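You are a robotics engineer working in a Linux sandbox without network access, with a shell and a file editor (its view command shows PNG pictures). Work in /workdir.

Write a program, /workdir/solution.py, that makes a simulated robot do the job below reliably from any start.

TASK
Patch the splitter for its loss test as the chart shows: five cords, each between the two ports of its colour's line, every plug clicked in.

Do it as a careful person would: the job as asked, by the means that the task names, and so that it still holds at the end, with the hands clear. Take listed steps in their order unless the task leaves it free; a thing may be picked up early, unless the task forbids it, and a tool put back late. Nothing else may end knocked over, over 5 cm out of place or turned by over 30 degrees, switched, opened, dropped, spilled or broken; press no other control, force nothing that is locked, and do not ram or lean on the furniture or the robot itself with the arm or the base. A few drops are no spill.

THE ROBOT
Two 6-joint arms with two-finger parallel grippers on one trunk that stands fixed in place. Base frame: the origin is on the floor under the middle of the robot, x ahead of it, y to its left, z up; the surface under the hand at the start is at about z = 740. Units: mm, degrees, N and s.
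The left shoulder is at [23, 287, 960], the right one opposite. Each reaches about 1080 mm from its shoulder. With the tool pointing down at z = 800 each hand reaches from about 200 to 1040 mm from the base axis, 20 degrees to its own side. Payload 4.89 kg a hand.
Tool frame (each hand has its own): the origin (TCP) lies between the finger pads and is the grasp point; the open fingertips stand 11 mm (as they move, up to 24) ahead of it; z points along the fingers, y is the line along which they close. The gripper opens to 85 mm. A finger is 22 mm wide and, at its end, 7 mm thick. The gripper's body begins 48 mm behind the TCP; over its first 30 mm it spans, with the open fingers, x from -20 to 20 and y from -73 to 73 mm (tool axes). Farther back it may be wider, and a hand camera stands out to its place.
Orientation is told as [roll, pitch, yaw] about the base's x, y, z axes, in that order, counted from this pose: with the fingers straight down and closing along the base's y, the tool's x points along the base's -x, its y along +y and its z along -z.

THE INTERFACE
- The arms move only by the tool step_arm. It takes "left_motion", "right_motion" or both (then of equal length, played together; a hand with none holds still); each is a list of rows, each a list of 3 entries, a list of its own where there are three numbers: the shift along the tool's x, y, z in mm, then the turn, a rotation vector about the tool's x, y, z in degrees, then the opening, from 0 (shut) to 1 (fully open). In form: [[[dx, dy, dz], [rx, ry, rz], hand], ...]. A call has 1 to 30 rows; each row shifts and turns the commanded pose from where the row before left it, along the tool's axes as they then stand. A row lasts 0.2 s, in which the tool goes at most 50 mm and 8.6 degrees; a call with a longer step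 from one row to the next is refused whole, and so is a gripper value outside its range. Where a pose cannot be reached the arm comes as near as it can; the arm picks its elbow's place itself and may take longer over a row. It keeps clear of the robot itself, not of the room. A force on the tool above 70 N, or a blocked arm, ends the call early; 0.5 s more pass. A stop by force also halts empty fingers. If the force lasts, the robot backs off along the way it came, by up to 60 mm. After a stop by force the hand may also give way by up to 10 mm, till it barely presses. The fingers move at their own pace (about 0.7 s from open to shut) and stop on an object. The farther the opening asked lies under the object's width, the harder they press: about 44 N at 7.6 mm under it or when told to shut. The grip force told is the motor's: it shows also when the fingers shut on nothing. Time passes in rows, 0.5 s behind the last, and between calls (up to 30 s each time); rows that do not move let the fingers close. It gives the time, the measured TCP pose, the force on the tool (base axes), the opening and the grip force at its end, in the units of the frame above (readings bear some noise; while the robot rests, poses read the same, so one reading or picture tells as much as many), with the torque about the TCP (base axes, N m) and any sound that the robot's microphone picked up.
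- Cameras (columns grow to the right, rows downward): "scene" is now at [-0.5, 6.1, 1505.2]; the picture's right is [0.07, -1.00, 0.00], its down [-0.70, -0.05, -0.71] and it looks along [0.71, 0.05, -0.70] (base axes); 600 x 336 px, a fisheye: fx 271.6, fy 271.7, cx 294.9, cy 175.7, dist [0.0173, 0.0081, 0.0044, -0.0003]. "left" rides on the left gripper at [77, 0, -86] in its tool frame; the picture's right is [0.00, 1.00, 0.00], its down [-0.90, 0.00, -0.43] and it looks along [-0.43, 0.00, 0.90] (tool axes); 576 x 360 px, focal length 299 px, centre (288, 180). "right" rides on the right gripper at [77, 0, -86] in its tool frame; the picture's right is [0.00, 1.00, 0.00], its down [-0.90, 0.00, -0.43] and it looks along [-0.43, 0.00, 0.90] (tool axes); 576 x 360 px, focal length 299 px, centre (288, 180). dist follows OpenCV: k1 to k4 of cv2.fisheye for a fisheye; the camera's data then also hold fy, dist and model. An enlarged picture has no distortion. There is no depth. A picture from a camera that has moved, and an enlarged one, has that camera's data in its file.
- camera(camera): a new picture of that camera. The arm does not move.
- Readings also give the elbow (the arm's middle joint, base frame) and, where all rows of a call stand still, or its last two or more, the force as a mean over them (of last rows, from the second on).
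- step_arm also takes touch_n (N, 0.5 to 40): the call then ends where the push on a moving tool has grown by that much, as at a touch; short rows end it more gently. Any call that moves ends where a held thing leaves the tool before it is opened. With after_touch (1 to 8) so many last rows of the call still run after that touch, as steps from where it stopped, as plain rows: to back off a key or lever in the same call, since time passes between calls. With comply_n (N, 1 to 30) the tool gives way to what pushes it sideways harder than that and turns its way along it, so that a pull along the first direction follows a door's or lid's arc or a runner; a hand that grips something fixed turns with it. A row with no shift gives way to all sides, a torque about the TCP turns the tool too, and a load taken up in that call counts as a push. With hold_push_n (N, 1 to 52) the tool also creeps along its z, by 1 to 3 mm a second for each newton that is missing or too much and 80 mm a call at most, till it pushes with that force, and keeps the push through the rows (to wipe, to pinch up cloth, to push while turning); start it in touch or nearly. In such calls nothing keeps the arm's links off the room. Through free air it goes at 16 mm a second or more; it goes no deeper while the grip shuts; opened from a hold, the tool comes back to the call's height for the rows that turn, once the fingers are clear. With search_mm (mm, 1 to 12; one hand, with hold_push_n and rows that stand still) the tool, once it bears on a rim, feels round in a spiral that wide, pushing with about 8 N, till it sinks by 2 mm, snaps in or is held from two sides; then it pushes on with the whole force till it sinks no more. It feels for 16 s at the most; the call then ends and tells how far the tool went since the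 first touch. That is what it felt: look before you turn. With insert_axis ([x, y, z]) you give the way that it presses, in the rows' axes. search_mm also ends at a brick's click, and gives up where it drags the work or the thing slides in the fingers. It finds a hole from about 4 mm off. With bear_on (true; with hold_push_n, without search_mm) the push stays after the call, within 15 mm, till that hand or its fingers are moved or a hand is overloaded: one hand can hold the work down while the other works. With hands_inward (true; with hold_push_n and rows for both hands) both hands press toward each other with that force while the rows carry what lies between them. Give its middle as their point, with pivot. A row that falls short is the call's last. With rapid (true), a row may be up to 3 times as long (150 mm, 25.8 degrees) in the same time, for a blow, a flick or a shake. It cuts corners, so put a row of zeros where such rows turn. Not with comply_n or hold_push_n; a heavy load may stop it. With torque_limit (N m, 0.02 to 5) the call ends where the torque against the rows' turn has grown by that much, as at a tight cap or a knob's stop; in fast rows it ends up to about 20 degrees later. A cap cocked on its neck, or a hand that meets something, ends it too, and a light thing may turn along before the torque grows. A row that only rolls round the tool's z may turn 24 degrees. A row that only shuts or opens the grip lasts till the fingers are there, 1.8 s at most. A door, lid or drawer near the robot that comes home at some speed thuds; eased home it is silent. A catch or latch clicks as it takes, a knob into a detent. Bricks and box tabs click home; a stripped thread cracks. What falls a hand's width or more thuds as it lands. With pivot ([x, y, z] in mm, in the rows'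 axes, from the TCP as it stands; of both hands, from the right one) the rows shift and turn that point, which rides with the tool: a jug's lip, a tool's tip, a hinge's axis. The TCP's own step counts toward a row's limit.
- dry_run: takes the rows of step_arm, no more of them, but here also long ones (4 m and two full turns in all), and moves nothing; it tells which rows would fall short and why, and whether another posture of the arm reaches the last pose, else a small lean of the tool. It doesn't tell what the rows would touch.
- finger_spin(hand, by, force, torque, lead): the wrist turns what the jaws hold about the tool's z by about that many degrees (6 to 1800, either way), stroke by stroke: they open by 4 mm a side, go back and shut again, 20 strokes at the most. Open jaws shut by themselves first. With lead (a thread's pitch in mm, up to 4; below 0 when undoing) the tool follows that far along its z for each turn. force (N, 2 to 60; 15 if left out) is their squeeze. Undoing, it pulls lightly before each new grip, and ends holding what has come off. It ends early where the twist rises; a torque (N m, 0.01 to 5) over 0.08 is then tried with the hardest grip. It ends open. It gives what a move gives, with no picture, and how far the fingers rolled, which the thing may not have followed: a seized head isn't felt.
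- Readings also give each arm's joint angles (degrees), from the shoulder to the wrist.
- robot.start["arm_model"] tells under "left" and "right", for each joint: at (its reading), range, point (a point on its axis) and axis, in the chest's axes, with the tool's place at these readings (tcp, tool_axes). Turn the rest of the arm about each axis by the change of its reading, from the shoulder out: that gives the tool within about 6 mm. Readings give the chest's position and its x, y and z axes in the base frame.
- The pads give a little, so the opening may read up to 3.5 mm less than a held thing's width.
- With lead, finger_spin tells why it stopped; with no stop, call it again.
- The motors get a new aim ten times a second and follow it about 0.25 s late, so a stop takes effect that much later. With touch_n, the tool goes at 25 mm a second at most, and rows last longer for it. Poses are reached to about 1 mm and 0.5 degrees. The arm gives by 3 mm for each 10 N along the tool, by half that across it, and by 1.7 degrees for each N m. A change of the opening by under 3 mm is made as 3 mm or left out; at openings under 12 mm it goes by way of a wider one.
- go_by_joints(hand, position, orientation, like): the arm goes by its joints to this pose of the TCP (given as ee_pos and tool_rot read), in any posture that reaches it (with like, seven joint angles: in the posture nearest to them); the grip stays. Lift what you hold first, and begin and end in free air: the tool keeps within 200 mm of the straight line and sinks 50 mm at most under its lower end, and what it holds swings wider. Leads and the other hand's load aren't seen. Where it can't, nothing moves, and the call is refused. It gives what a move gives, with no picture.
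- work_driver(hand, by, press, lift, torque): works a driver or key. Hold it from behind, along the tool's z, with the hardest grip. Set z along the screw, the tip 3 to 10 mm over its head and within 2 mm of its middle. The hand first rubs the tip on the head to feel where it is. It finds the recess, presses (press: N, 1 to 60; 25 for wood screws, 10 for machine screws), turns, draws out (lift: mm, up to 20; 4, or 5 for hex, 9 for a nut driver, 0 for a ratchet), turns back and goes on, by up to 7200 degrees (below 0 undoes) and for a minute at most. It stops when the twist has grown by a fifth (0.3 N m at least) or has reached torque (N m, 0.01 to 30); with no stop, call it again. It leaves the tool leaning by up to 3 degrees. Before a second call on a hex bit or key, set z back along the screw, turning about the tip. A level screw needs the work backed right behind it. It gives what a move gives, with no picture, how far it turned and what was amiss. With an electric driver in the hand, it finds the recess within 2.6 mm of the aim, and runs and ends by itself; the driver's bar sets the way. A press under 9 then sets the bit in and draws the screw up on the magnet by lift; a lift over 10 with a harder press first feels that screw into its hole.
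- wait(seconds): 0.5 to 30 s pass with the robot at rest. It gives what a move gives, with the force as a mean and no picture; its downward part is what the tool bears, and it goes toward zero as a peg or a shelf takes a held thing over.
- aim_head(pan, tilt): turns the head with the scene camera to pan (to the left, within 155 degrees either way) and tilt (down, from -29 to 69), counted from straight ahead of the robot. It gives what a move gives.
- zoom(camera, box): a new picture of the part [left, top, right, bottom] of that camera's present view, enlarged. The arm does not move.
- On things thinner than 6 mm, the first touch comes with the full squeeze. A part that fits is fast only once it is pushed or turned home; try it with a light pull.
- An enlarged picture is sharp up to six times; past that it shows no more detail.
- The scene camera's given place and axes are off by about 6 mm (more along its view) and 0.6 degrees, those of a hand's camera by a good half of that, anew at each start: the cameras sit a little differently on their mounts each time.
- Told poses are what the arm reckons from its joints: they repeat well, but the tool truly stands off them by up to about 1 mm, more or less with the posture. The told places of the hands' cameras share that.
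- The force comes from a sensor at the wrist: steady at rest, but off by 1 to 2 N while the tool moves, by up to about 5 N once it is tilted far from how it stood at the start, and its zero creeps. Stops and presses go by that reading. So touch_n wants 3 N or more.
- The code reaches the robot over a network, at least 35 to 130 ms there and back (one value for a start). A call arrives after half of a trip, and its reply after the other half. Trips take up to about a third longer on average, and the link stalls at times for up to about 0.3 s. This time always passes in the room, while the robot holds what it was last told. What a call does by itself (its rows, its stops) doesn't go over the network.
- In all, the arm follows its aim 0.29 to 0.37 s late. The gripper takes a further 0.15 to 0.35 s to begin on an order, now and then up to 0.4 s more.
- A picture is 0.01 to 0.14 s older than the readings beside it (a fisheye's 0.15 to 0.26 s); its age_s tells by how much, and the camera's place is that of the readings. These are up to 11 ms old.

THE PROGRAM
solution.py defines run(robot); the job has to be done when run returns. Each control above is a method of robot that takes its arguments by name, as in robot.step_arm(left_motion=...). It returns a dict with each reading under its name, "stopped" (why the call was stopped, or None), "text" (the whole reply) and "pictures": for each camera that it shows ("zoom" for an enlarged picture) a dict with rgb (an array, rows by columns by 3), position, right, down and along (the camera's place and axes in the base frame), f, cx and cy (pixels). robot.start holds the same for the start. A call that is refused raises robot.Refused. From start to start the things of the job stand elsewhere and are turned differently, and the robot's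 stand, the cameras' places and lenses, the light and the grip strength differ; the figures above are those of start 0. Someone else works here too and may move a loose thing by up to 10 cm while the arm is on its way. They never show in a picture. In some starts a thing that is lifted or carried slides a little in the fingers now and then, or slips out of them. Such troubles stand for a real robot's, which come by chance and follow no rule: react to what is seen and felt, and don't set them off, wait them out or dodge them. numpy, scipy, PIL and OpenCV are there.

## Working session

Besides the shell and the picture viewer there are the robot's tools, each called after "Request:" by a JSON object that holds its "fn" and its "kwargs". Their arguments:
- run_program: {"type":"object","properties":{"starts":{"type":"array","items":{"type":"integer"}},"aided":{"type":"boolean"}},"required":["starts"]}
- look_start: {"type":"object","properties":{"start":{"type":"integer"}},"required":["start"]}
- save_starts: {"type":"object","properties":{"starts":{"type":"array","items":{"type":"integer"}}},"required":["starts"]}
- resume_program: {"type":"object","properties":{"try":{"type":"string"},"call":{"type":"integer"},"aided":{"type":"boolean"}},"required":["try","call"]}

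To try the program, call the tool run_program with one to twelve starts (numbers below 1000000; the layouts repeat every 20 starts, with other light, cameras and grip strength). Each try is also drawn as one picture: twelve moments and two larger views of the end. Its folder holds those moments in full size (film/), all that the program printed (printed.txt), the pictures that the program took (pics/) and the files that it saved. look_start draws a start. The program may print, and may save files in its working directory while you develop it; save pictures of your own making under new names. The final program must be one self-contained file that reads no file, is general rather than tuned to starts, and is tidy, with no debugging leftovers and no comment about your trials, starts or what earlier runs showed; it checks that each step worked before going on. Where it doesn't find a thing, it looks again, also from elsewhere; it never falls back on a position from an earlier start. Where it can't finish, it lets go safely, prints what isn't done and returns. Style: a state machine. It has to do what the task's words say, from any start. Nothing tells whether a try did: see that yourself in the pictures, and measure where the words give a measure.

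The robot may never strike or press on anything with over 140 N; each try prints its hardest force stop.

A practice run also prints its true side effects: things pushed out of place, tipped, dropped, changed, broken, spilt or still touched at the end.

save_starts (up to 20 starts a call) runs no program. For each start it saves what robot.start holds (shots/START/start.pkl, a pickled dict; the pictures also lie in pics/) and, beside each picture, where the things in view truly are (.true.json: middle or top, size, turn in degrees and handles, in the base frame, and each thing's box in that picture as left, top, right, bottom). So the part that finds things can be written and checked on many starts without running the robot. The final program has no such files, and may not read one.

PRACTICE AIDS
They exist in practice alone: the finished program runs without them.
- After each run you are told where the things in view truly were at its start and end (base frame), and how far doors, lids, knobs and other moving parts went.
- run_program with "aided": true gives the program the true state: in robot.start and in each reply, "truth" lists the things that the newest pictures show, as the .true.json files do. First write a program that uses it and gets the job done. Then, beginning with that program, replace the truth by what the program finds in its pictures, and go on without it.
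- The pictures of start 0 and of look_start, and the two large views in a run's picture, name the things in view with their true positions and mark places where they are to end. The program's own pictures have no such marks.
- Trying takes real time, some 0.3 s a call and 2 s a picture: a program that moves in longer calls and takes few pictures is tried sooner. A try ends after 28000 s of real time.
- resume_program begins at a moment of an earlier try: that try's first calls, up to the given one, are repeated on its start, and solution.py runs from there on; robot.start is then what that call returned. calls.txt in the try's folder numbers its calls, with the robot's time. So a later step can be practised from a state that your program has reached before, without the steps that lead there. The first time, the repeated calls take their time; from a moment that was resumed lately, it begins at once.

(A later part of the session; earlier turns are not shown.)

```bash
cd /workdir && wc -l src/*.py && cat src/a_geo.py src/e_hand.py
```

```text
  146 src/a_geo.py
   90 src/b_survey.py
  117 src/c_ports.py
  301 src/d_plugs.py
  152 src/e_hand.py
  676 src/f_job.py
 1482 total
"""Patches the splitter for its loss test: five cords, each between the two ports of its chart line.

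The head reads the chart and finds ports and plugs; the hands' cameras measure them closely. One
plug after the other is taken by its body, carried to its port and pushed till it clicks. A plug
that cannot be taken or pushed in as it lies is first laid down on a free spot.
"""
import functools
import math

import cv2
import numpy as np
from scipy import ndimage
from scipy.optimize import least_squares
from scipy.spatial.transform import Rotation

UP = np.array([0.0, 0.0, 1.0])
FLAT = np.array([1.0, 1.0, 0.0])
TOOL_DOWN = np.diag([-1.0, 1.0, -1.0])
COLOURS = ("yellow", "blue", "orange", "green", "brown")
PORT_NAMES = ("LASER", "IN", "1", "2", "3", "4", "A", "B", "C", "D")
BOX_OF_PORT = (0, 1, 1, 1, 1, 1, 2, 2, 2, 2)
PORT_GROUPS = ((0,), (1, 2), (3, 4, 5), (6, 7), (8, 9))     # each fits into one close picture

# The equipment, in mm.
BENCH_Z = 740.0                 # first guess; the fingertips feel for the real one
PORT_HEIGHT = 47.8              # a port's axis over the bench
PORT_PITCH = 32.0
PORT_JUT = 8.0                  # from a box's face to its ports' mouths
PORT_ALONG = (0.0, 0.0, 48.0, 80.0, 112.0, 144.0, 0.0, 32.0, 64.0, 96.0)    # from its box's first port
FRAME_HALF = (5.18, 4.43)       # the grey frame round a port's mouth
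BOX_HEIGHT = 108.0
CORD_RADIUS = 1.5
CORD_LENGTH = 360.0             # between the boots
# A plug's own axes: x along it, from the back of its blue body to the nose; z up as it lies.
BODY_LENGTH = 24.0
NOSE_LENGTH = 8.0
BODY_HALF = (4.7, 3.85)
NOSE_HALF = (4.2, 3.85)
TOP_FACE = (23.2, 4.17)         # length and half width of the body's flat top
BOOT_LENGTH = 24.0
BOOT_RADII = ((0.0, 3.55), (-9.0, 3.55), (-BOOT_LENGTH, 2.1))
HOME_DEPTH = 8.7                # of a clicked plug's nose behind the frame

# The gripper and the way it takes a plug, in mm.
FULL_OPENING = 85.0
STRADDLE = 15.0                 # the opening with which the fingers come down round a plug
TIP_AHEAD = 24.5                # nearly shut fingertips, ahead of the TCP
FINGER_HALF = 11.0
# Its outline at that opening: height over the fingertips, half length, half width.
GRIPPER_OUTLINE = np.array([[0.0, 11.0, 14.5], [7.0, 11.0, 14.5], [7.5, 11.0, 21.5], [35.0, 13.5, 21.5],
                            [45.0, 15.0, 38.0], [60.0, 17.0, 48.0], [90.0, 19.5, 66.0]])
GRIP_ALONG = 0.5                # the TCP's place along a plug; it leaves the nose free
CARRY_HEIGHT = 86.0             # of the TCP over the bench: the fingertips clear plugged cords
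STAND_OFF = 70.0                # from a port, where the held plug is checked
AIM_OFFSETS = ((0.0, 0.0), (0.0, 2.3), (0.0, -2.3), (2.0, 0.0), (-2.0, 0.0), (0.0, 4.6), (0.0, -4.6))

# Forces, in N.
TOUCH = 4.5
TUG = 6.0                       # the most that a carried cord may pull
PROBE_PUSH = 18.0               # enough to tell a port's rim from its mouth
HARDEST_PUSH = 52.0
ARM_STIFFNESS = 3.5             # per mm
PATIENCE = 12                   # rounds in a row that may pass without a plug going in


def turn(vector):
    """The rotation matrix of a rotation vector in degrees."""
    return Rotation.from_rotvec(vector, degrees=True).as_matrix()


def euler(roll, pitch, yaw):
    return Rotation.from_euler("xyz", [roll, pitch, yaw], degrees=True).as_matrix()


def tool_axes(yaw, pitch=0.0, roll=0.0):
    return euler(roll, pitch, yaw) @ TOOL_DOWN


def heading(yaw):
    return np.array([math.cos(math.radians(yaw)), math.sin(math.radians(yaw)), 0.0])


def bearing(vector):
    return math.degrees(math.atan2(vector[1], vector[0]))


def wrap(angle):
    return (angle + 180.0) % 360.0 - 180.0


def norm(vector):
    return float(np.linalg.norm(vector))


def ramp(values, middle, width):
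    return np.clip(0.5 + (values - middle) / width, 0.0, 1.0)


class View:
    """A picture with its pinhole camera. `mount` corrects the told place and axes."""

    def __init__(self, picture, mount=None):
        self.rgb = np.asarray(picture["rgb"]).astype(np.float32)
        self.f = float(picture["f"])
        self.centre = np.array([picture["cx"], picture["cy"]], float) - 0.5
        self.told_position = np.array(picture["position"], float)
        self.told_axes = np.array([picture["right"], picture["down"], picture["along"]], float).T
        self.correct(np.zeros(6) if mount is None else mount)

    def correct(self, mount):
        self.position = self.told_position + self.told_axes @ mount[:3]
        self.axes = self.told_axes @ turn(mount[3:])

    def local(self, points):
        return (np.asarray(points, float) - self.position) @ self.axes

    def project(self, points):
        local = self.local(points)
        return local[..., :2] / np.maximum(local[..., 2:], 1e-3) * self.f + self.centre

    def rays(self, pixels):
        flat = (np.asarray(pixels, float) - self.centre) / self.f
        return np.concatenate([flat, np.ones_like(flat[..., :1])], -1) @ self.axes.T

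    def on_plane(self, pixels, point, normal=UP):
        rays = self.rays(pixels)
        return self.position + rays * (((point - self.position) @ normal) / (rays @ normal))[..., None]

    def sample(self, image, points, outside=0.0):
        """The values of `image` where a 2-d array of points falls."""
        pixels = self.project(points).astype(np.float32)
        return cv2.remap(image, pixels[..., 0], pixels[..., 1], cv2.INTER_LINEAR,
                         borderValue=(outside,) * 4)


def blueness(rgb, white, blur=0.7):
    """Log of blue over red, counted from the colour `white`."""
    smooth = cv2.GaussianBlur(rgb, (0, 0), blur) / white * white.mean() + 6.0
    return np.log(smooth[..., 2] / smooth[..., 0])


def pale_colour(rgb):
    """The colour of the bright, plain surface that fills most of a picture."""
    pixels = rgb.reshape(-1, 3)[::5]
    light = pixels.sum(1)
    return np.median(pixels[light >= np.percentile(light, 60)], 0) + 1.0


class Setback(Exception):
    """A step did not work out; the job backs off and looks again."""


class Hand:
    """One arm with its gripper and camera. Poses are a TCP place and (yaw, pitch, roll)."""

    def __init__(self, robot, side):
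        self.robot, self.side = robot, side
        self.sign = 1.0 if side == "left" else -1.0
        self.grip = 1.0
        self.mount = np.zeros(6)
        self.white = None
        self.sightings = []
        self.ports = {}                 # port -> (mouth, yaw), as this hand measured it
        self.bench = None               # the bench's height, as this hand felt it
        self.angles = np.zeros(3)
        self.read(robot.start)
        self.posture = list(robot.start[side + "_joint angles"])
        seat = View(robot.start["pictures"][side])
        self.camera_place = (seat.position - self.place) @ self.axes
        self.camera_axes = self.axes.T @ seat.axes
        self.size, self.f = np.array(seat.rgb.shape[1::-1]), seat.f
        model = robot.start["arm_model"][side]
        base, shoulder, _, elbow, wrist, cuff, flange = np.array(model["point"])
        hinge = np.array(model["axis"][1])
        self.base = base + robot.start["chest position"]
        self.offset = abs((cuff - base) @ hinge)
        self.span = norm(np.cross(elbow - shoulder, hinge)) + norm(np.cross(wrist - elbow, hinge))
        self.cuff_length = abs((flange - cuff) @ np.array(model["axis"][5]))
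        self.tool_length = abs((np.array(model["tcp"]) - cuff) @ np.array(model["axis"][6]))

    def read(self, reply):
        self.reply = reply
        self.place = np.array(reply[self.side + "_ee_pos"], float)
        roll, pitch, yaw = reply[self.side + "_tool_rot"]
        self.angles = np.array([self.angles[0] + wrap(yaw - self.angles[0]), pitch, roll])
        self.axes = tool_axes(*self.angles)
        self.force = np.array(reply[self.side + "_force"], float)
        self.opening = float(reply[self.side + "_opening"])

    @property
    def holding(self):
        return self.grip == 0.0 and self.opening > 2.0

    @property
    def tips(self):
        """The height of the fingertips' lowest corner."""
        return self.place[2] + TIP_AHEAD * self.axes[2, 2] - FINGER_HALF * abs(self.axes[2, 0])

    def spare_reach(self, place, angles=(0.0, 0.0, 0.0)):
        """By how many mm the arm could stretch farther than this pose needs."""
        fingers = tool_axes(*angles)[:, 2]
        wrist = place - self.tool_length * fingers - self.base
        out = heading(self.azimuth(wrist + self.base))
        cuff = np.cross(fingers, np.cross(out, UP))
        cuff *= np.sign(cuff @ out) * self.cuff_length / norm(cuff)
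        return self.span - math.hypot((wrist - cuff) @ out, (wrist - cuff)[2])

    def within_reach(self, place):
        """`place`, drawn in toward the arm's base if need be."""
        inward = (self.base - place) * FLAT
        return place + inward / norm(inward) * max(10.0 - self.spare_reach(place), 0.0)

    def azimuth(self, place):
        way = (place - self.base)[:2]
        return bearing(way) + self.sign * math.degrees(math.asin(min(1.0, self.offset / norm(way))))

    def nearest_yaw(self, place, yaw):
        """The yaw closest to `yaw` that the wrist can take at this place."""
        azimuth = self.azimuth(place)
        return azimuth + float(np.clip(wrap(yaw - azimuth), -165.0, 165.0))

    def send(self, rows, **options):
        """Plays rows; returns why they were stopped, if they were."""
        for first in range(0, len(rows), 30):
            self.read(self.robot.step_arm(**{self.side + "_motion": rows[first:first + 30]}, **options))
            if self.reply["stopped"]:
                break
        return self.reply["stopped"]

    def rows_through(self, poses, stride, swing=7.0):
        place, angles, rows = self.place, self.angles, []
        for goal, goal_angles in poses:
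            goal_angles = angles if goal_angles is None else np.array(goal_angles, float)
            count = max(1, math.ceil(norm(goal - place) / stride), math.ceil(norm(goal_angles - angles) / swing))
            for step in range(count):
                axes = tool_axes(*(angles + (goal_angles - angles) * step / count))
                after = tool_axes(*(angles + (goal_angles - angles) * (step + 1) / count))
                rows.append([((goal - place) / count @ axes).tolist(),
                             Rotation.from_matrix(axes.T @ after).as_rotvec(degrees=True).tolist(), self.grip])
            place, angles = goal, goal_angles
        return rows

    def follow(self, poses, stride=45.0, **options):
        """Goes through (place, angles) poses; nothing is meant to be in the way."""
        stopped = self.send(self.rows_through(poses, stride), **options)
        if stopped or norm(self.place - poses[-1][0]) > 8.0:
            raise Setback(f"the {self.side} hand did not get to {poses[-1][0].round()}: {stopped}")

    def go(self, place, angles=None, stride=45.0, **options):
        self.follow([(place, angles)], stride, **options)

    def go_by_joints(self, place):
        """Goes to `place`, pointing down, in a posture like the one at the start."""
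        self.read(self.robot.go_by_joints(hand=self.side, position=place.tolist(), orientation=[0.0, 0.0, 0.0],
                                          like=self.posture))
        self.angles[0] = wrap(self.angles[0])

    def settle(self, place, angles):
        """Goes to a pose nearby and takes out what is left of the error."""
        for _ in range(3):
            if norm(self.place - place) < 0.5 and np.abs(self.angles - angles).max() < 0.8:
                break
            self.go(place, angles, 8.0)

    def shift(self, way, stride, **options):
        """Shifts the commanded pose, also while in touch with something."""
        return self.send(self.rows_through([(self.place + way, None)], stride), **options)

    def feel_down(self, bench):
        """Lowers the fingertips till they touch something, and returns its height."""
        self.shift((bench - 4.0 - self.tips) * UP, 2.0, touch_n=TOUCH)
        return self.tips

    def set_opening(self, width):
        self.grip = min(width / FULL_OPENING, 1.0)
        self.shift(np.zeros(3), 1.0)

    def look(self, target=None, times=1.0):
        """A picture, enlarged round the point `target` if there is one."""
        if target is None:
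            return View(self.robot.camera(camera=self.side)["pictures"][self.side], self.mount)
        axes = self.axes @ self.camera_axes
        local = (target - self.place - self.axes @ self.camera_place) @ axes - self.mount[:3]
        half = self.size / 2.0 / times
        middle = np.clip(local[:2] / local[2] * self.f + self.size / 2.0, half, self.size - half)
        box = [int(round(edge)) for edge in np.concatenate([middle - half, middle + half])]
        return View(self.robot.zoom(camera=self.side, box=box)["pictures"]["zoom"], self.mount)

    def facing(self, target, distance, angles):
        """The TCP place from which the camera looks straight at `target`."""
        axes = tool_axes(*angles)
        return target - axes @ (self.camera_place + distance * self.camera_axes[:, 2])

    def in_tool(self, plug):
        return Plug(plug.colour, (plug.place - self.place) @ self.axes, self.axes.T @ plug.axes, plug.score)

    def in_room(self, held):
        return Plug(held.colour, self.place + self.axes @ held.place, self.axes @ held.axes, held.score)
```

```bash
cd /workdir && cat src/f_job.py
```

```text
class Job:
    """The state machine. Each state is a method that returns the next state, or None at the end."""

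    def __init__(self, robot):
        self.robot = robot
        self.hands = [Hand(robot, "left"), Hand(robot, "right")]
        self.head = View(robot.start["pictures"]["scene"])
        self.head_mount = np.zeros(6)
        self.bench = BENCH_Z
        self.depth = None               # from the ports to the bench's front edge
        self.ports = None
        self.yaw = 0.0                  # the way into the ports
        self.chart = None               # colour -> its two ports
        self.done = set()               # ports with a clicked plug
        self.pressed_again = set()
        self.shots = []                 # the head's last (view, masks) of the bench
        self.loose = []
        self.tried = []                 # where plugs were gone for since the last one went in
        self.phantoms = []              # what the head took for plugs, wrongly
        self.idle_rounds = self.rounds = 0
        self.hand = self.plug = self.port = None
        self.entry = self.grip_at = 0.0     # where along the plug the fingers come down, and shut
        self.held = self.held_bias = None   # the plug's pose in the tool's frame

    def run(self):
        state = self.survey
        while state is not None:
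            try:
                state = state()
            except (Setback, self.robot.Refused) as trouble:
                print("Setback:", trouble)
                state = None if state == self.finish else self.recover
        self.report()

    def report(self):
        if self.chart is None:
            print("Not done: the ports or the chart were not found, so no cord is patched.")
        elif len(self.done) < len(PORT_NAMES):
            print("Not done:", ", ".join(f"{self.colour_of(port)} plug into {name}"
                                         for port, name in enumerate(PORT_NAMES) if port not in self.done))
        else:
            print("Done: all five cords are patched.")

    # ---- the bench

    def ahead(self, points):
        """How far points lie in front of the row of ports."""
        return (self.ports.mean(0) - points) @ heading(self.yaw)

    def aside(self, points):
        """How far points lie to the left of the middle of the row of ports."""
        return (points - self.ports.mean(0)) @ heading(self.yaw + 90.0)

    def spot(self, ahead, aside, height=0.0):
        middle = self.above(self.ports.mean(0), height)
        return (middle - np.multiply.outer(ahead, heading(self.yaw))
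                + np.multiply.outer(aside, heading(self.yaw + 90.0)))

    def above(self, point, height):
        return point * FLAT + (self.bench + height) * UP

    def colour_of(self, port):
        return next(colour for colour, pair in self.chart.items() if port in pair)

    def partner(self, port):
        return sum(self.chart[self.colour_of(port)]) - port

    def seated(self, port, hand=None):
        """The pose of a plug that is home in a port."""
        mouth, yaw = hand.ports[port] if hand else (self.ports[port], self.yaw)
        return Plug(self.colour_of(port), mouth - (BODY_LENGTH - HOME_DEPTH) * heading(yaw), euler(0.0, 0.0, yaw))

    def fixtures(self):
        """Points on the boxes, the ports and the plugs in them, which the gripper must keep off."""
        aside = np.arange(self.aside(self.ports[-1]) - 36.0, self.aside(self.ports[0]) + 56.0, 4.0)
        mouths = [self.ports + side * heading(self.yaw + 90.0) + 7.0 * UP for side in (-7.0, 0.0, 7.0)]
        return np.vstack([self.spot(-PORT_JUT, aside, 90.0), *mouths,
                          *(plug_corners(self.seated(port)) for port in self.done)])

    def serves(self, hand, port):
        return port in hand.ports and hand.spare_reach(self.above(self.seated(port).place, CARRY_HEIGHT)) > 8.0

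    def reaches(self, hand, point):
        return hand.spare_reach(self.above(point, CARRY_HEIGHT)) > 12.0

    def free_spot(self, hands, near, yaw, tether=None):
        """A bare place for a plug, close to `near`, that all these hands reach."""
        spots = self.spot(*np.mgrid[76:self.depth - 60:12, -420:421:12]).reshape(-1, 3)
        spots = spots[[all(self.reaches(hand, spot + 15.0 * heading(self.yaw)) for hand in hands) for spot in spots]]
        if not len(spots):
            raise Setback("there is no spot within reach")
        room = np.mgrid[-24:37:4, -24:25:3, 2:43:20].reshape(3, -1).T @ euler(0.0, 0.0, yaw).T
        clutter = np.fmax(*(view.sample(sum(masks[colour] for colour in COLOURS), spots[:, None] + room, np.nan)
                            for view, masks in self.shots))
        cost = 6000.0 * np.nan_to_num(clutter, nan=0.2).mean(1) + np.linalg.norm((spots - near) * FLAT, axis=1)
        if tether is not None:
            cost += 8.0 * np.maximum(np.linalg.norm((spots - tether) * FLAT, axis=1) - 0.75 * CORD_LENGTH, 0.0)
        return spots[cost.argmin()]

    # ---- pictures

    def bench_colour(self, view, fallback=None):
        colours = view.sample(view.rgb, self.spot(*np.mgrid[5:280:4, -400:400:4]), -1e4).reshape(-1, 3)
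        colours = colours[colours.min(1) >= 0.0]
        if len(colours) < 40:
            return pale_colour(view.rgb) if fallback is None else fallback
        light = colours.sum(1)
        return np.median(colours[light >= np.percentile(light, 55)], 0)

    def aim_head(self, pan, tilt):
        self.robot.aim_head(pan=pan, tilt=tilt)
        self.head = View(self.robot.camera(camera="scene")["pictures"]["scene"])

    def head_look(self, target, times):
        """An enlarged head picture round a point."""
        local = self.head.local(target)
        off_axis = math.atan2(norm(local[:2]), local[2])
        middle = self.head.centre + self.head.f * off_axis * local[:2] / (norm(local[:2]) + 1e-9)
        size = np.array(self.head.rgb.shape[1::-1])
        half = min(size[0] / 2.0 / times, size[1] / 2.0)
        middle = np.clip(middle, half, size - half)
        box = [int(round(edge)) for edge in np.concatenate([middle - half, middle + half])]
        view = View(self.robot.zoom(camera="scene", box=box)["pictures"]["zoom"])
        view.correct((self.head_mount.reshape(2, 3) @ self.head.axes.T @ view.told_axes).ravel())
        return view

    def scan_bench(self):
        """Parks the hands and takes the head's pictures of the bench."""
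        for hand in self.hands:
            self.park(hand)
        self.shots = []
        for aside in (210.0, -150.0):
            view = self.head_look(self.spot(130.0, aside), 4.2)
            white = self.bench_colour(view)
            if self.depth is None:
                light = view.sample(view.rgb[..., 1], self.spot(*np.mgrid[200:420, 0:150:3]), 0.0)
                self.depth = 200.0 + np.argmax(np.median(light, 1) < 0.65 * white[1])
            self.shots.append((view, colour_masks(view, white, 0.5)))

    def hand_shot(self, hand, target, times):
        view = hand.look(target, times)
        return view, colour_masks(view, self.bench_colour(view, hand.white))

    def find_loose(self, view, masks):
        def allowed(points):
            raised = view.on_plane(view.project(points), self.ports.mean(0))
            clear = (self.ahead(points) > 0.0) & (self.ahead(points) < self.depth - 3.0)
            for port, mouth in enumerate(self.ports):
                out = (mouth - raised) @ heading(self.yaw)
                beside = np.abs((mouth - raised) @ heading(self.yaw + 90.0))
                clear &= (out > 12.0) | (beside > 16.0)
                if port in self.done:
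                    clear &= (out > 40.0) | (beside > 7.0)
            return clear

        return find_plugs(view, masks, self.bench, allowed)

    def wanted(self, colour):
        return sum(port not in self.done for port in self.chart[colour])

    def keep_best(self, plugs):
        """Keeps, of what was taken for plugs, as many of each colour as there must be."""
        self.loose = []
        for plug in sorted(plugs, key=lambda plug: -plug.score):
            if (sum(other.colour == plug.colour for other in self.loose) < self.wanted(plug.colour)
                    and not any(overlaps(plug, other) for other in self.loose)):
                self.loose.append(plug)

    def park(self, hand):
        """Takes a hand up and to its own side, out of the head's view of the bench."""
        rest = np.array([520.0, 480.0 * hand.sign, self.bench + 260.0])
        if norm(hand.place - rest) > 10.0:
            clear = np.array([*hand.place[:2], max(hand.place[2], self.bench + BOX_HEIGHT + 40.0)])
            try:
                hand.follow([(clear, None), (rest, (0.0, 0.0, 0.0))])
            except Setback:
                hand.go_by_joints(rest)

    # ---- states: getting to know the bench

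    def survey(self):
        """Finds the row of ports and reads the chart, with the head."""
        for hand in self.hands:
            self.park(hand)
        self.ports, self.head_mount = None, np.zeros(6)
        for pan, tilt, times in ((0, 42, 2.5), (0, 46, 3.0), (10, 44, 2.5), (-10, 44, 2.5), (0, 38, 2.0)):
            self.aim_head(pan, tilt)
            if self.ports is None:
                middle = self.head.on_plane(self.head.centre, UP * self.bench)
                self.ports = find_port_row(self.head_look(middle, times))
            if self.ports is None:
                continue
            self.yaw = bearing(self.ports[1] - self.ports[-1]) - 90.0
            for aside, zoom in ((0.0, 4.0), (130.0, 4.5), (-130.0, 4.5), (0.0, 2.8)):
                self.chart = self.chart or read_chart(self.head_look(self.spot(-250.0, aside, 170.0), zoom))
            if self.chart:
                print("Chart:", ", ".join(f"{colour} {PORT_NAMES[first]} to {PORT_NAMES[second]}"
                                          for colour, (first, second) in self.chart.items()))
                return self.measure_ports
        raise Setback("the ports or the chart are not to be seen")

    def measure_ports(self):
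        """Each hand measures the ports on its side; they then tell how the head's camera sits."""
        rough = self.ports
        for hand, boxes in zip(self.hands, ((0, 1), (2, 1))):
            if not hand.ports:
                self.sight_ports(hand, boxes)
                self.park(hand)
                self.solve_ports(hand, rough, 10.0)
        self.merge_ports()
        head = View({"rgb": self.head.rgb, "f": 1000.0, "cx": 0.0, "cy": 0.0, "position": self.head.position,
                     **dict(zip(("right", "down", "along"), self.head.axes.T))})
        seen = head.project(rough + 10.0 * UP)

        def cost(mount):
            head.correct(mount)
            shown = head.project(self.ports + 7.5 * UP + 4.0 * heading(self.yaw))
            return np.concatenate([(shown - seen).ravel(), mount / [6.0, 6.0, 12.0, 0.6, 0.6, 0.6]])

        self.head_mount = least_squares(cost, np.zeros(6)).x
        return self.feel_bench

    def sight_ports(self, hand, boxes):
        """Takes pictures of two boxes' ports: from afar, from both sides, and as a plug meets them."""
        ports, slack = self.ports.copy(), 30.0
        hand.sightings, hand.grip = [], 1.0

        def sight(target, place, angles, times, posture_slack, needed=1):
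            if hand.spare_reach(place, angles) < 8.0:
                return False
            hand.go(place, angles)
            view = hand.look(target, times)
            hand.white = self.bench_colour(view) if hand.white is None else hand.white
            pairs = name_frames(find_frames(view, hand.white, self.yaw), ports, slack)
            pairs = [(port, corners) for port, corners in pairs if BOX_OF_PORT[port] in boxes]
            if len(pairs) >= needed:
                hand.sightings.append((view, posture_slack, pairs))
            return len(pairs) >= needed

        for box in boxes:
            members = [port for port, its_box in enumerate(BOX_OF_PORT) if its_box == box]
            middle = (ports[members[0]] + ports[members[-1]]) / 2.0
            for distance, pitch, times in ((225.0, -28.0, 1.8), (200.0, -40.0, 1.4), (240.0, -15.0, 1.8)):
                angles = (self.yaw, pitch, 0.0)
                if sight(middle, hand.facing(middle, distance, angles), angles, times, 0.5,
                         len(members) if box == boxes[0] else 3):
                    break
            else:
                raise Setback(f"the {hand.side} hand does not see the ports of a box")
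            ports += (ports_of(self.bundle(hand, ports, 10.0)[1]) - ports)[members].mean(0)
            slack = 14.0
        for swing in (30.0, -30.0):
            middle, angles = ports[3 - int(hand.sign)], (self.yaw + swing, -25.0, 0.0)
            sight(middle, hand.facing(middle, 205.0, angles), angles, 2.2, 0.5)
        ports = ports_of(self.bundle(hand, ports, 10.0)[1])
        level, low = (self.yaw, 0.0, 0.0), False
        groups = [group for group in PORT_GROUPS if BOX_OF_PORT[group[0]] in boxes]
        for group in groups[::-int(hand.sign)]:
            middle = ports[list(group)].mean(0)
            place = middle - 52.0 * heading(self.yaw) + 27.0 * UP
            if not low and hand.spare_reach(place, level) >= 8.0:
                hand.go(place + 50.0 * UP - 10.0 * heading(self.yaw), level)
                low = True
            sight(middle, place, level, 2.7, 0.12)

    def bundle(self, hand, rough, height_slack):
        firsts = [BOX_OF_PORT.index(box) for box in range(3)]
        return adjust_bundle(hand.sightings, np.c_[rough[firsts], np.full(3, self.yaw)], height_slack)

    def solve_ports(self, hand, rough, height_slack):
        mount, boxes, disagreement = self.bundle(hand, rough, height_slack)
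        if disagreement > 0.8:
            raise Setback(f"the {hand.side} hand's views of the ports disagree")
        seen = {BOX_OF_PORT[port] for _, _, pairs in hand.sightings for port, _ in pairs}
        hand.mount = mount
        hand.ports = {port: (mouth, boxes[BOX_OF_PORT[port], 3])
                      for port, mouth in enumerate(ports_of(boxes)) if BOX_OF_PORT[port] in seen}

    def merge_ports(self):
        self.ports = np.array([np.mean([hand.ports[port][0] for hand in self.hands if port in hand.ports], 0)
                               for port in range(len(PORT_NAMES))])
        self.yaw = bearing(self.ports[1] - self.ports[-1]) - 90.0
        self.bench = self.ports[:, 2].mean() - PORT_HEIGHT

    def feel_bench(self):
        """Each hand feels for the bench's height, which settles that of the ports."""
        self.scan_bench()
        for hand in self.hands:
            spot = self.free_spot([hand], self.spot(60.0, 120.0 * hand.sign), self.yaw)
            hand.grip = STRADDLE / FULL_OPENING
            level = (self.yaw, 0.0, 0.0)
            hand.follow([(self.above(spot, 150.0), level), (self.above(spot, TIP_AHEAD + 14.0), level)], 30.0)
            felt = hand.feel_down(self.bench - 3.0)
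< truncated lines 296-384 >
...         cost = step_cost(port, frozenset()) + 0.7 * self.tries_at(plug) + 3.0 * (plug.score < 0.7)
            options += [(cost + 0.2 * (not self.serves(hand, port)) - 1e-4 * hand.spare_reach(plug.place), port, hand)
                        for hand in self.hands if self.reaches(hand, plug.place)]
        if not options:
            raise Setback("no loose plug is within reach")
        _, self.port, self.hand = min(options, key=lambda option: option[0])
        self.plug = ends[self.port]
        return self.inspect

    def tries_at(self, plug):
        return sum(norm(plug.place - place) < 20.0 for place in self.tried)

    def inspect(self):
        """Looks at the chosen plug from two places, and works out where the fingers can take it."""
        hand, rough = self.hand, self.plug
        tries = self.tries_at(rough)
        self.tried.append(rough.place)
        hand.grip = STRADDLE / FULL_OPENING
        place = hand.within_reach(max((self.above(rough.at(0.0, side), 170.0) for side in (80.0, -80.0)),
                                      key=hand.spare_reach))
        hand.go(place, (hand.nearest_yaw(place, rough.yaw), 0.0, 0.0))
        aslant = self.hand_shot(hand, rough.at(5.0), 2.4)
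        seen = self.find_loose(*aslant)
        near = [plug for plug in seen if plug.colour == rough.colour and norm(plug.place - rough.place) < 30.0]
        if not near:
            self.phantoms.append(rough)
            raise Setback(f"the {rough.colour} plug is not where it was seen")
        guess = min(near, key=lambda plug: norm(plug.place - rough.place) - 30.0 * plug.score)
        place = hand.within_reach(self.above(guess.at(GRIP_ALONG), BOX_HEIGHT + 30.0))
        hand.go(place, (hand.nearest_yaw(place, guess.yaw), 0.0, 0.0))
        in_line = self.hand_shot(hand, guess.at(5.0), 2.3)
        plug = self.plug = fit_plug([aslant, in_line], guess, (5.0, 5.0, 5.0, 10.0, 15.0, 10.0))
        if plug.score < 0.5:
            raise Setback(f"the two views of the {plug.colour} plug disagree")
        if plug.place[2] < hand.bench + BODY_HALF[1] + 2.0 and abs(plug.dip) < 3.0:
            plug.place = in_line[0].on_plane(in_line[0].project(plug.place), (hand.bench + BODY_HALF[1]) * UP)
            plug.axes = euler(0.0, 0.0, plug.yaw)
        ways = self.ways_to_take(plug, [aslant, in_line], [other for other in seen if other is not guess])
        if not ways:
            raise Setback(f"the fingers have no room round the {plug.colour} plug")
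        self.entry, self.grip_at = ways[tries % len(ways)]
        return self.grasp

    def ways_to_take(self, plug, shots, others):
        """Pairs of places along the plug, best first: where to come down, and where to shut.

        From ahead of the nose the fingers push a crossing cord off the body. By its boot a plug
        can only be moved to a better place.
        """
        along = np.arange(-50.0, 60.0)
        crossed = cords_across(shots, plug, along)
        fixtures = self.fixtures()
        neighbours = [plug_corners(other) for other in others if other.score > 0.6]

        def has_room(at):
            tips = self.above(plug.at(at), 1.0)
            return (self.reaches(self.hand, tips) and not fouls(tips, plug.yaw, fixtures, 2.5)
                    and not fouls(tips, plug.yaw, neighbours, 0.0))

        def is_bare(at):
            return not crossed[np.abs(along - at) <= FINGER_HALF + 1.5].any()

        forward, backward = GRIP_ALONG + np.arange(0.0, 46.0, 3.0), np.arange(-15.0, -37.0, -3.0)
        swept = forward[np.cumprod([has_room(at) for at in forward]).astype(bool)]
        boot = [at for at in backward if has_room(at)]
        ways = ([(at, GRIP_ALONG) for at in swept if is_bare(at)][:1] + [(at, at) for at in boot if is_bare(at)][:1]
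                + [(at, at) for at in swept[:1]] + [(at, at) for at in boot[:1]])
        return list(dict.fromkeys(ways))

    def grasp(self):
        """Comes down round the plug, shuts the fingers and checks what they hold."""
        hand, plug = self.hand, self.plug
        place = self.above(plug.at(self.entry), TIP_AHEAD + 13.0)
        lean = -4.0 if self.ahead(place) < 56.0 else 0.0        # lifts the gripper's front over the boxes
        angles = np.array([hand.nearest_yaw(place, plug.yaw), lean, 0.0])
        place += TIP_AHEAD * math.sin(math.radians(lean)) * heading(plug.yaw)
        hand.go(self.above(place, CARRY_HEIGHT), angles, 25.0)
        hand.go(place, angles, 10.0, touch_n=TUG)
        hand.settle(place, angles)
        felt = hand.feel_down(hand.bench)
        if felt > max(hand.bench + 4.5, plug.place[2]):
            raise Setback(f"the fingers came down on something beside the {plug.colour} plug")
        hand.shift((0.9 + max(hand.force[2], 0.0) / ARM_STIFFNESS) * UP, 2.0)
        if self.entry != self.grip_at:
            hand.shift((self.grip_at - self.entry) * heading(plug.yaw), 4.0, touch_n=TUG)
        hand.set_opening(0.0)
        if hand.opening > 10.2 and hand.tips < hand.bench + 3.0:        # a cord beside the plug is caught
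            hand.set_opening(STRADDLE)
            hand.shift((hand.bench + 3.5 - hand.tips) * UP, 2.0)
            hand.set_opening(0.0)
        if not hand.holding:
            raise Setback(f"the fingers shut on nothing at the {plug.colour} plug")
        if abs(felt - hand.bench) < 1.2:
            plug.place[2] += felt - hand.bench
        self.held = hand.in_tool(Plug(plug.colour, plug.place, euler(0.0, plug.dip, hand.angles[0])))
        self.held.place[1] = 0.0
        self.held_bias = None
        if self.grip_at == GRIP_ALONG and 8.4 < hand.opening < 10.2 and self.see_held() and self.can_insert():
            return self.carry if self.serves(hand, self.port) else self.move_aside
        return self.move_aside

    def see_held(self):
        """Measures how the plug sits in the fingers. The first picture is the later ones' reference."""
        hand = self.hand
        guess = hand.in_room(self.held)
        view = hand.look(guess.at(8.0), 3.0)
        face = find_top_face(view, guess)
        if face is None:
            return False
        if self.held_bias is None:
            plug, self.held_bias = fit_held(view, guess, face, (3.0, 1.0, 0.3, 3.0), (0.1, 0.4, 0.3, 0.05))
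        else:
            plug, _ = fit_held(view, guess, face, (2.0, 0.5, 2.0, 10.0), (0.05, 0.12, 0.05, 0.05), self.held_bias)
        self.held = hand.in_tool(plug)
        return True

    def levelling_pitch(self):
        """The tool's pitch that makes the held plug level."""
        return -math.degrees(math.asin(self.held.axes[2, 0]))

    def can_insert(self):
        """Whether the plug is held well enough, with its nose free, to be pushed home."""
        grip_along = self.held.place[0]
        return -5.0 < grip_along < 3.0 and self.held.place[2] < 26.0 and -24.0 < self.levelling_pitch() < 10.0

    def carry_to(self, goal, yaw, height):
        """Lifts the plug and takes it over `goal`; a cord that goes taut stops it."""
        hand = self.hand
        start, goal = self.above(hand.place, height), self.above(goal, height)
        angles = (hand.nearest_yaw(goal, yaw), 0.0, 0.0)
        poses = [(start, None)]
        if norm(goal - start) > 200.0 and self.partner(self.port) not in self.done:
            lane = max(self.ahead(start), 130.0)        # keeps the towed plug off the boxes
            asides = np.interp([0.2, 0.9], [0.0, 1.0], [self.aside(start), self.aside(goal)])
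            poses += [(self.spot(lane, aside, height), angles) for aside in asides]
        hand.follow(poses + [(goal, angles)], 15.0, touch_n=TUG)

    def carry(self):
        mouth, yaw = self.hand.ports[self.port]
        self.carry_to(mouth - STAND_OFF * heading(yaw), yaw, CARRY_HEIGHT)
        return self.insert

    def insert(self):
        """Offers the plug to its port; where it meets the rim, it tries close by."""
        hand = self.hand
        mouth, yaw = hand.ports[self.port]
        way = heading(yaw)
        for attempt, (left, up) in enumerate(AIM_OFFSETS):
            if attempt % 3 == 0:
                hand.go(self.above(mouth - STAND_OFF * way, CARRY_HEIGHT), None, 10.0)
                if not (hand.holding and self.see_held() and self.can_insert()):
                    raise Setback(f"the {self.held.colour} plug has moved in the fingers")
            angles = np.array([yaw, np.clip(self.levelling_pitch(), -18.0, 3.0), 0.0])
            place = (mouth + left * heading(yaw + 90.0) + up * UP - 5.0 * way
                     - tool_axes(*angles) @ self.held.at(BODY_LENGTH))
            if attempt % 3 == 0:
                hand.follow([(self.above(place - 10.0 * way, CARRY_HEIGHT), angles), (place - 6.0 * way, angles)],
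                            10.0, touch_n=TUG)
            hand.go(place, angles, 3.0)
            hand.settle(place, angles)
            if self.press_home():
                return self.release
        raise Setback(f"the {self.held.colour} plug does not go into port {PORT_NAMES[self.port]}")

    def press_home(self):
        """Pushes the held plug along its port. Ends at ease: home, or drawn back clear of the port."""
        hand = self.hand
        mouth, yaw = hand.ports[self.port]
        way, ease = heading(yaw), hand.force

        def depth():
            return float((hand.in_room(self.held).at(BODY_LENGTH) - mouth) @ way)

        def push():
            return float((ease - hand.force) @ way)

        hand.shift((HOME_DEPTH + 1.0 - depth()) * way, 1.5, touch_n=TOUCH)
        clicked = "snap" in hand.reply["text"]
        trail = [(depth(), push())]
        for _ in range(18):
            stopped = hand.shift(2.0 * way, 1.0)
            clicked = clicked or "snap" in hand.reply["text"]
            trail.append((depth(), push()))
            slack = [deep for deep, force in trail if force < push() - 10.0]
            halted = bool(slack) and depth() - slack[-1] < 0.6
            enough = PROBE_PUSH if depth() < 2.0 or clicked else HARDEST_PUSH - 12.0
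            if stopped or push() > HARDEST_PUSH - 7.0 or depth() > HOME_DEPTH + 2.5 or (halted and push() > enough):
                break
        home = clicked and depth() > HOME_DEPTH - 3.0
        self.trail = trail
        if home:
            hand.shift((hand.force - ease) / ARM_STIFFNESS * [1.0, 1.0, 0.5], 2.0)
        else:
            hand.shift(-(max(push(), 0.0) / ARM_STIFFNESS + max(depth(), 0.0) + 8.0) * way, 3.0)
        return home

    def release(self):
        hand = self.hand
        self.done.add(self.port)
        self.tried, self.phantoms, self.idle_rounds = [], [], 0
        print(f"The {self.held.colour} plug is in {PORT_NAMES[self.port]}.")
        hand.set_opening(STRADDLE)
        hand.shift(20.0 * UP - 5.0 * heading(self.yaw), 10.0)
        return self.look

    def move_aside(self):
        """Takes the held plug to a bare spot from which its port's hand can take it."""
        hand, mate = self.hand, self.partner(self.port)
        servers = [other for other in self.hands if self.serves(other, self.port)]
        tether = self.seated(mate).at(-BOOT_LENGTH) if mate in self.done else None
        spot = self.free_spot([hand] if hand in servers else self.hands, hand.place, self.yaw, tether)
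        far = norm((spot - hand.place) * FLAT) > 90.0
        height = CARRY_HEIGHT if far else max(hand.place[2] - self.bench, TIP_AHEAD + 8.0)
        yaw = self.yaw + (0.0 if far else np.clip(wrap(hand.angles[0] - self.yaw), -60.0, 60.0))
        self.carry_to(spot + self.held.place[0] * heading(yaw), yaw, height)
        return self.lay_down

    def lay_down(self):
        """Lowers what the fingers hold onto the bench, clear of the ports, and lets go."""
        hand = self.hand
        if hand.tips > self.bench + 20.0:
            hand.shift(min(self.ahead(hand.place) - STAND_OFF, 0.0) * heading(self.yaw), 10.0, touch_n=TUG)
        hand.shift(min(self.bench + 12.0 - hand.tips, 0.0) * UP, 10.0, touch_n=TUG)
        hand.feel_down(hand.bench)
        hand.shift(1.0 * UP, 2.0)
        hand.set_opening(STRADDLE)
        return self.look

    # ---- states: checking, backing off and ending

    def verify(self):
        """Looks at every plugged port; a plug that is gone or stands out is done again."""
        backed_out = {}
        for hand, groups in zip(self.hands, (PORT_GROUPS[:2], PORT_GROUPS[2:])):
            for group in groups:
                middle = np.mean([self.seated(port, hand).place for port in group], 0)
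                hand.go(hand.within_reach(self.above(middle, BOX_HEIGHT + 45.0)), (self.yaw, 0.0, 0.0))
                view, masks = self.hand_shot(hand, middle, 2.6)
                for port in group:
                    out = standing_out(view, masks, self.seated(port, hand))
                    if out is None:
                        self.done.discard(port)
                    elif out > 2.5 and port not in self.pressed_again:
                        backed_out[port] = (hand, out)
            self.park(hand)
        if backed_out:
            self.port, (self.hand, out) = backed_out.popitem()
            self.plug = self.seated(self.port, self.hand)
            self.plug.place = self.plug.at(-out)
            return self.press_again
        return self.finish if len(self.done) == len(PORT_NAMES) else self.look

    def press_again(self):
        """Takes hold of a plug that stands out of its port and pushes it home."""
        hand, plug = self.hand, self.plug
        self.pressed_again.add(self.port)
        angles, place = np.array([plug.yaw, 0.0, 0.0]), plug.at(GRIP_ALONG - 2.0, 0.0, TIP_AHEAD - 3.0)
        hand.grip = STRADDLE / FULL_OPENING
        hand.follow([(self.above(place, BOX_HEIGHT + 45.0), angles), (self.above(place, CARRY_HEIGHT), angles)])
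        hand.settle(self.above(place, CARRY_HEIGHT), angles)
        hand.go(place, angles, 3.0, touch_n=TOUCH)
        hand.set_opening(0.0)
        self.held, self.held_bias = hand.in_tool(plug), None
        self.done.discard(self.port)
        return self.release if self.press_home() else self.insert

    def recover(self):
        """Puts down what is held, frees the fingers and starts over with a new look."""
        self.idle_rounds += 1
        if self.idle_rounds > PATIENCE:
            return self.finish
        if any(hand.bench is None for hand in self.hands):
            return self.survey
        if self.hand is None:
            return self.look
        if self.hand.holding:
            snagged = self.hand.reply["stopped"] is not None
            return self.lay_down if snagged else self.move_aside
        self.hand.set_opening(STRADDLE)
        return self.look

    def finish(self):
        """Lets go of everything and takes both hands clear."""
        if self.hand is not None and self.hand.holding:
            self.lay_down()
        for hand in self.hands:
            self.park(hand)
            hand.set_opening(FULL_OPENING)
        return None


def run(robot):
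    Job(robot).run()
```

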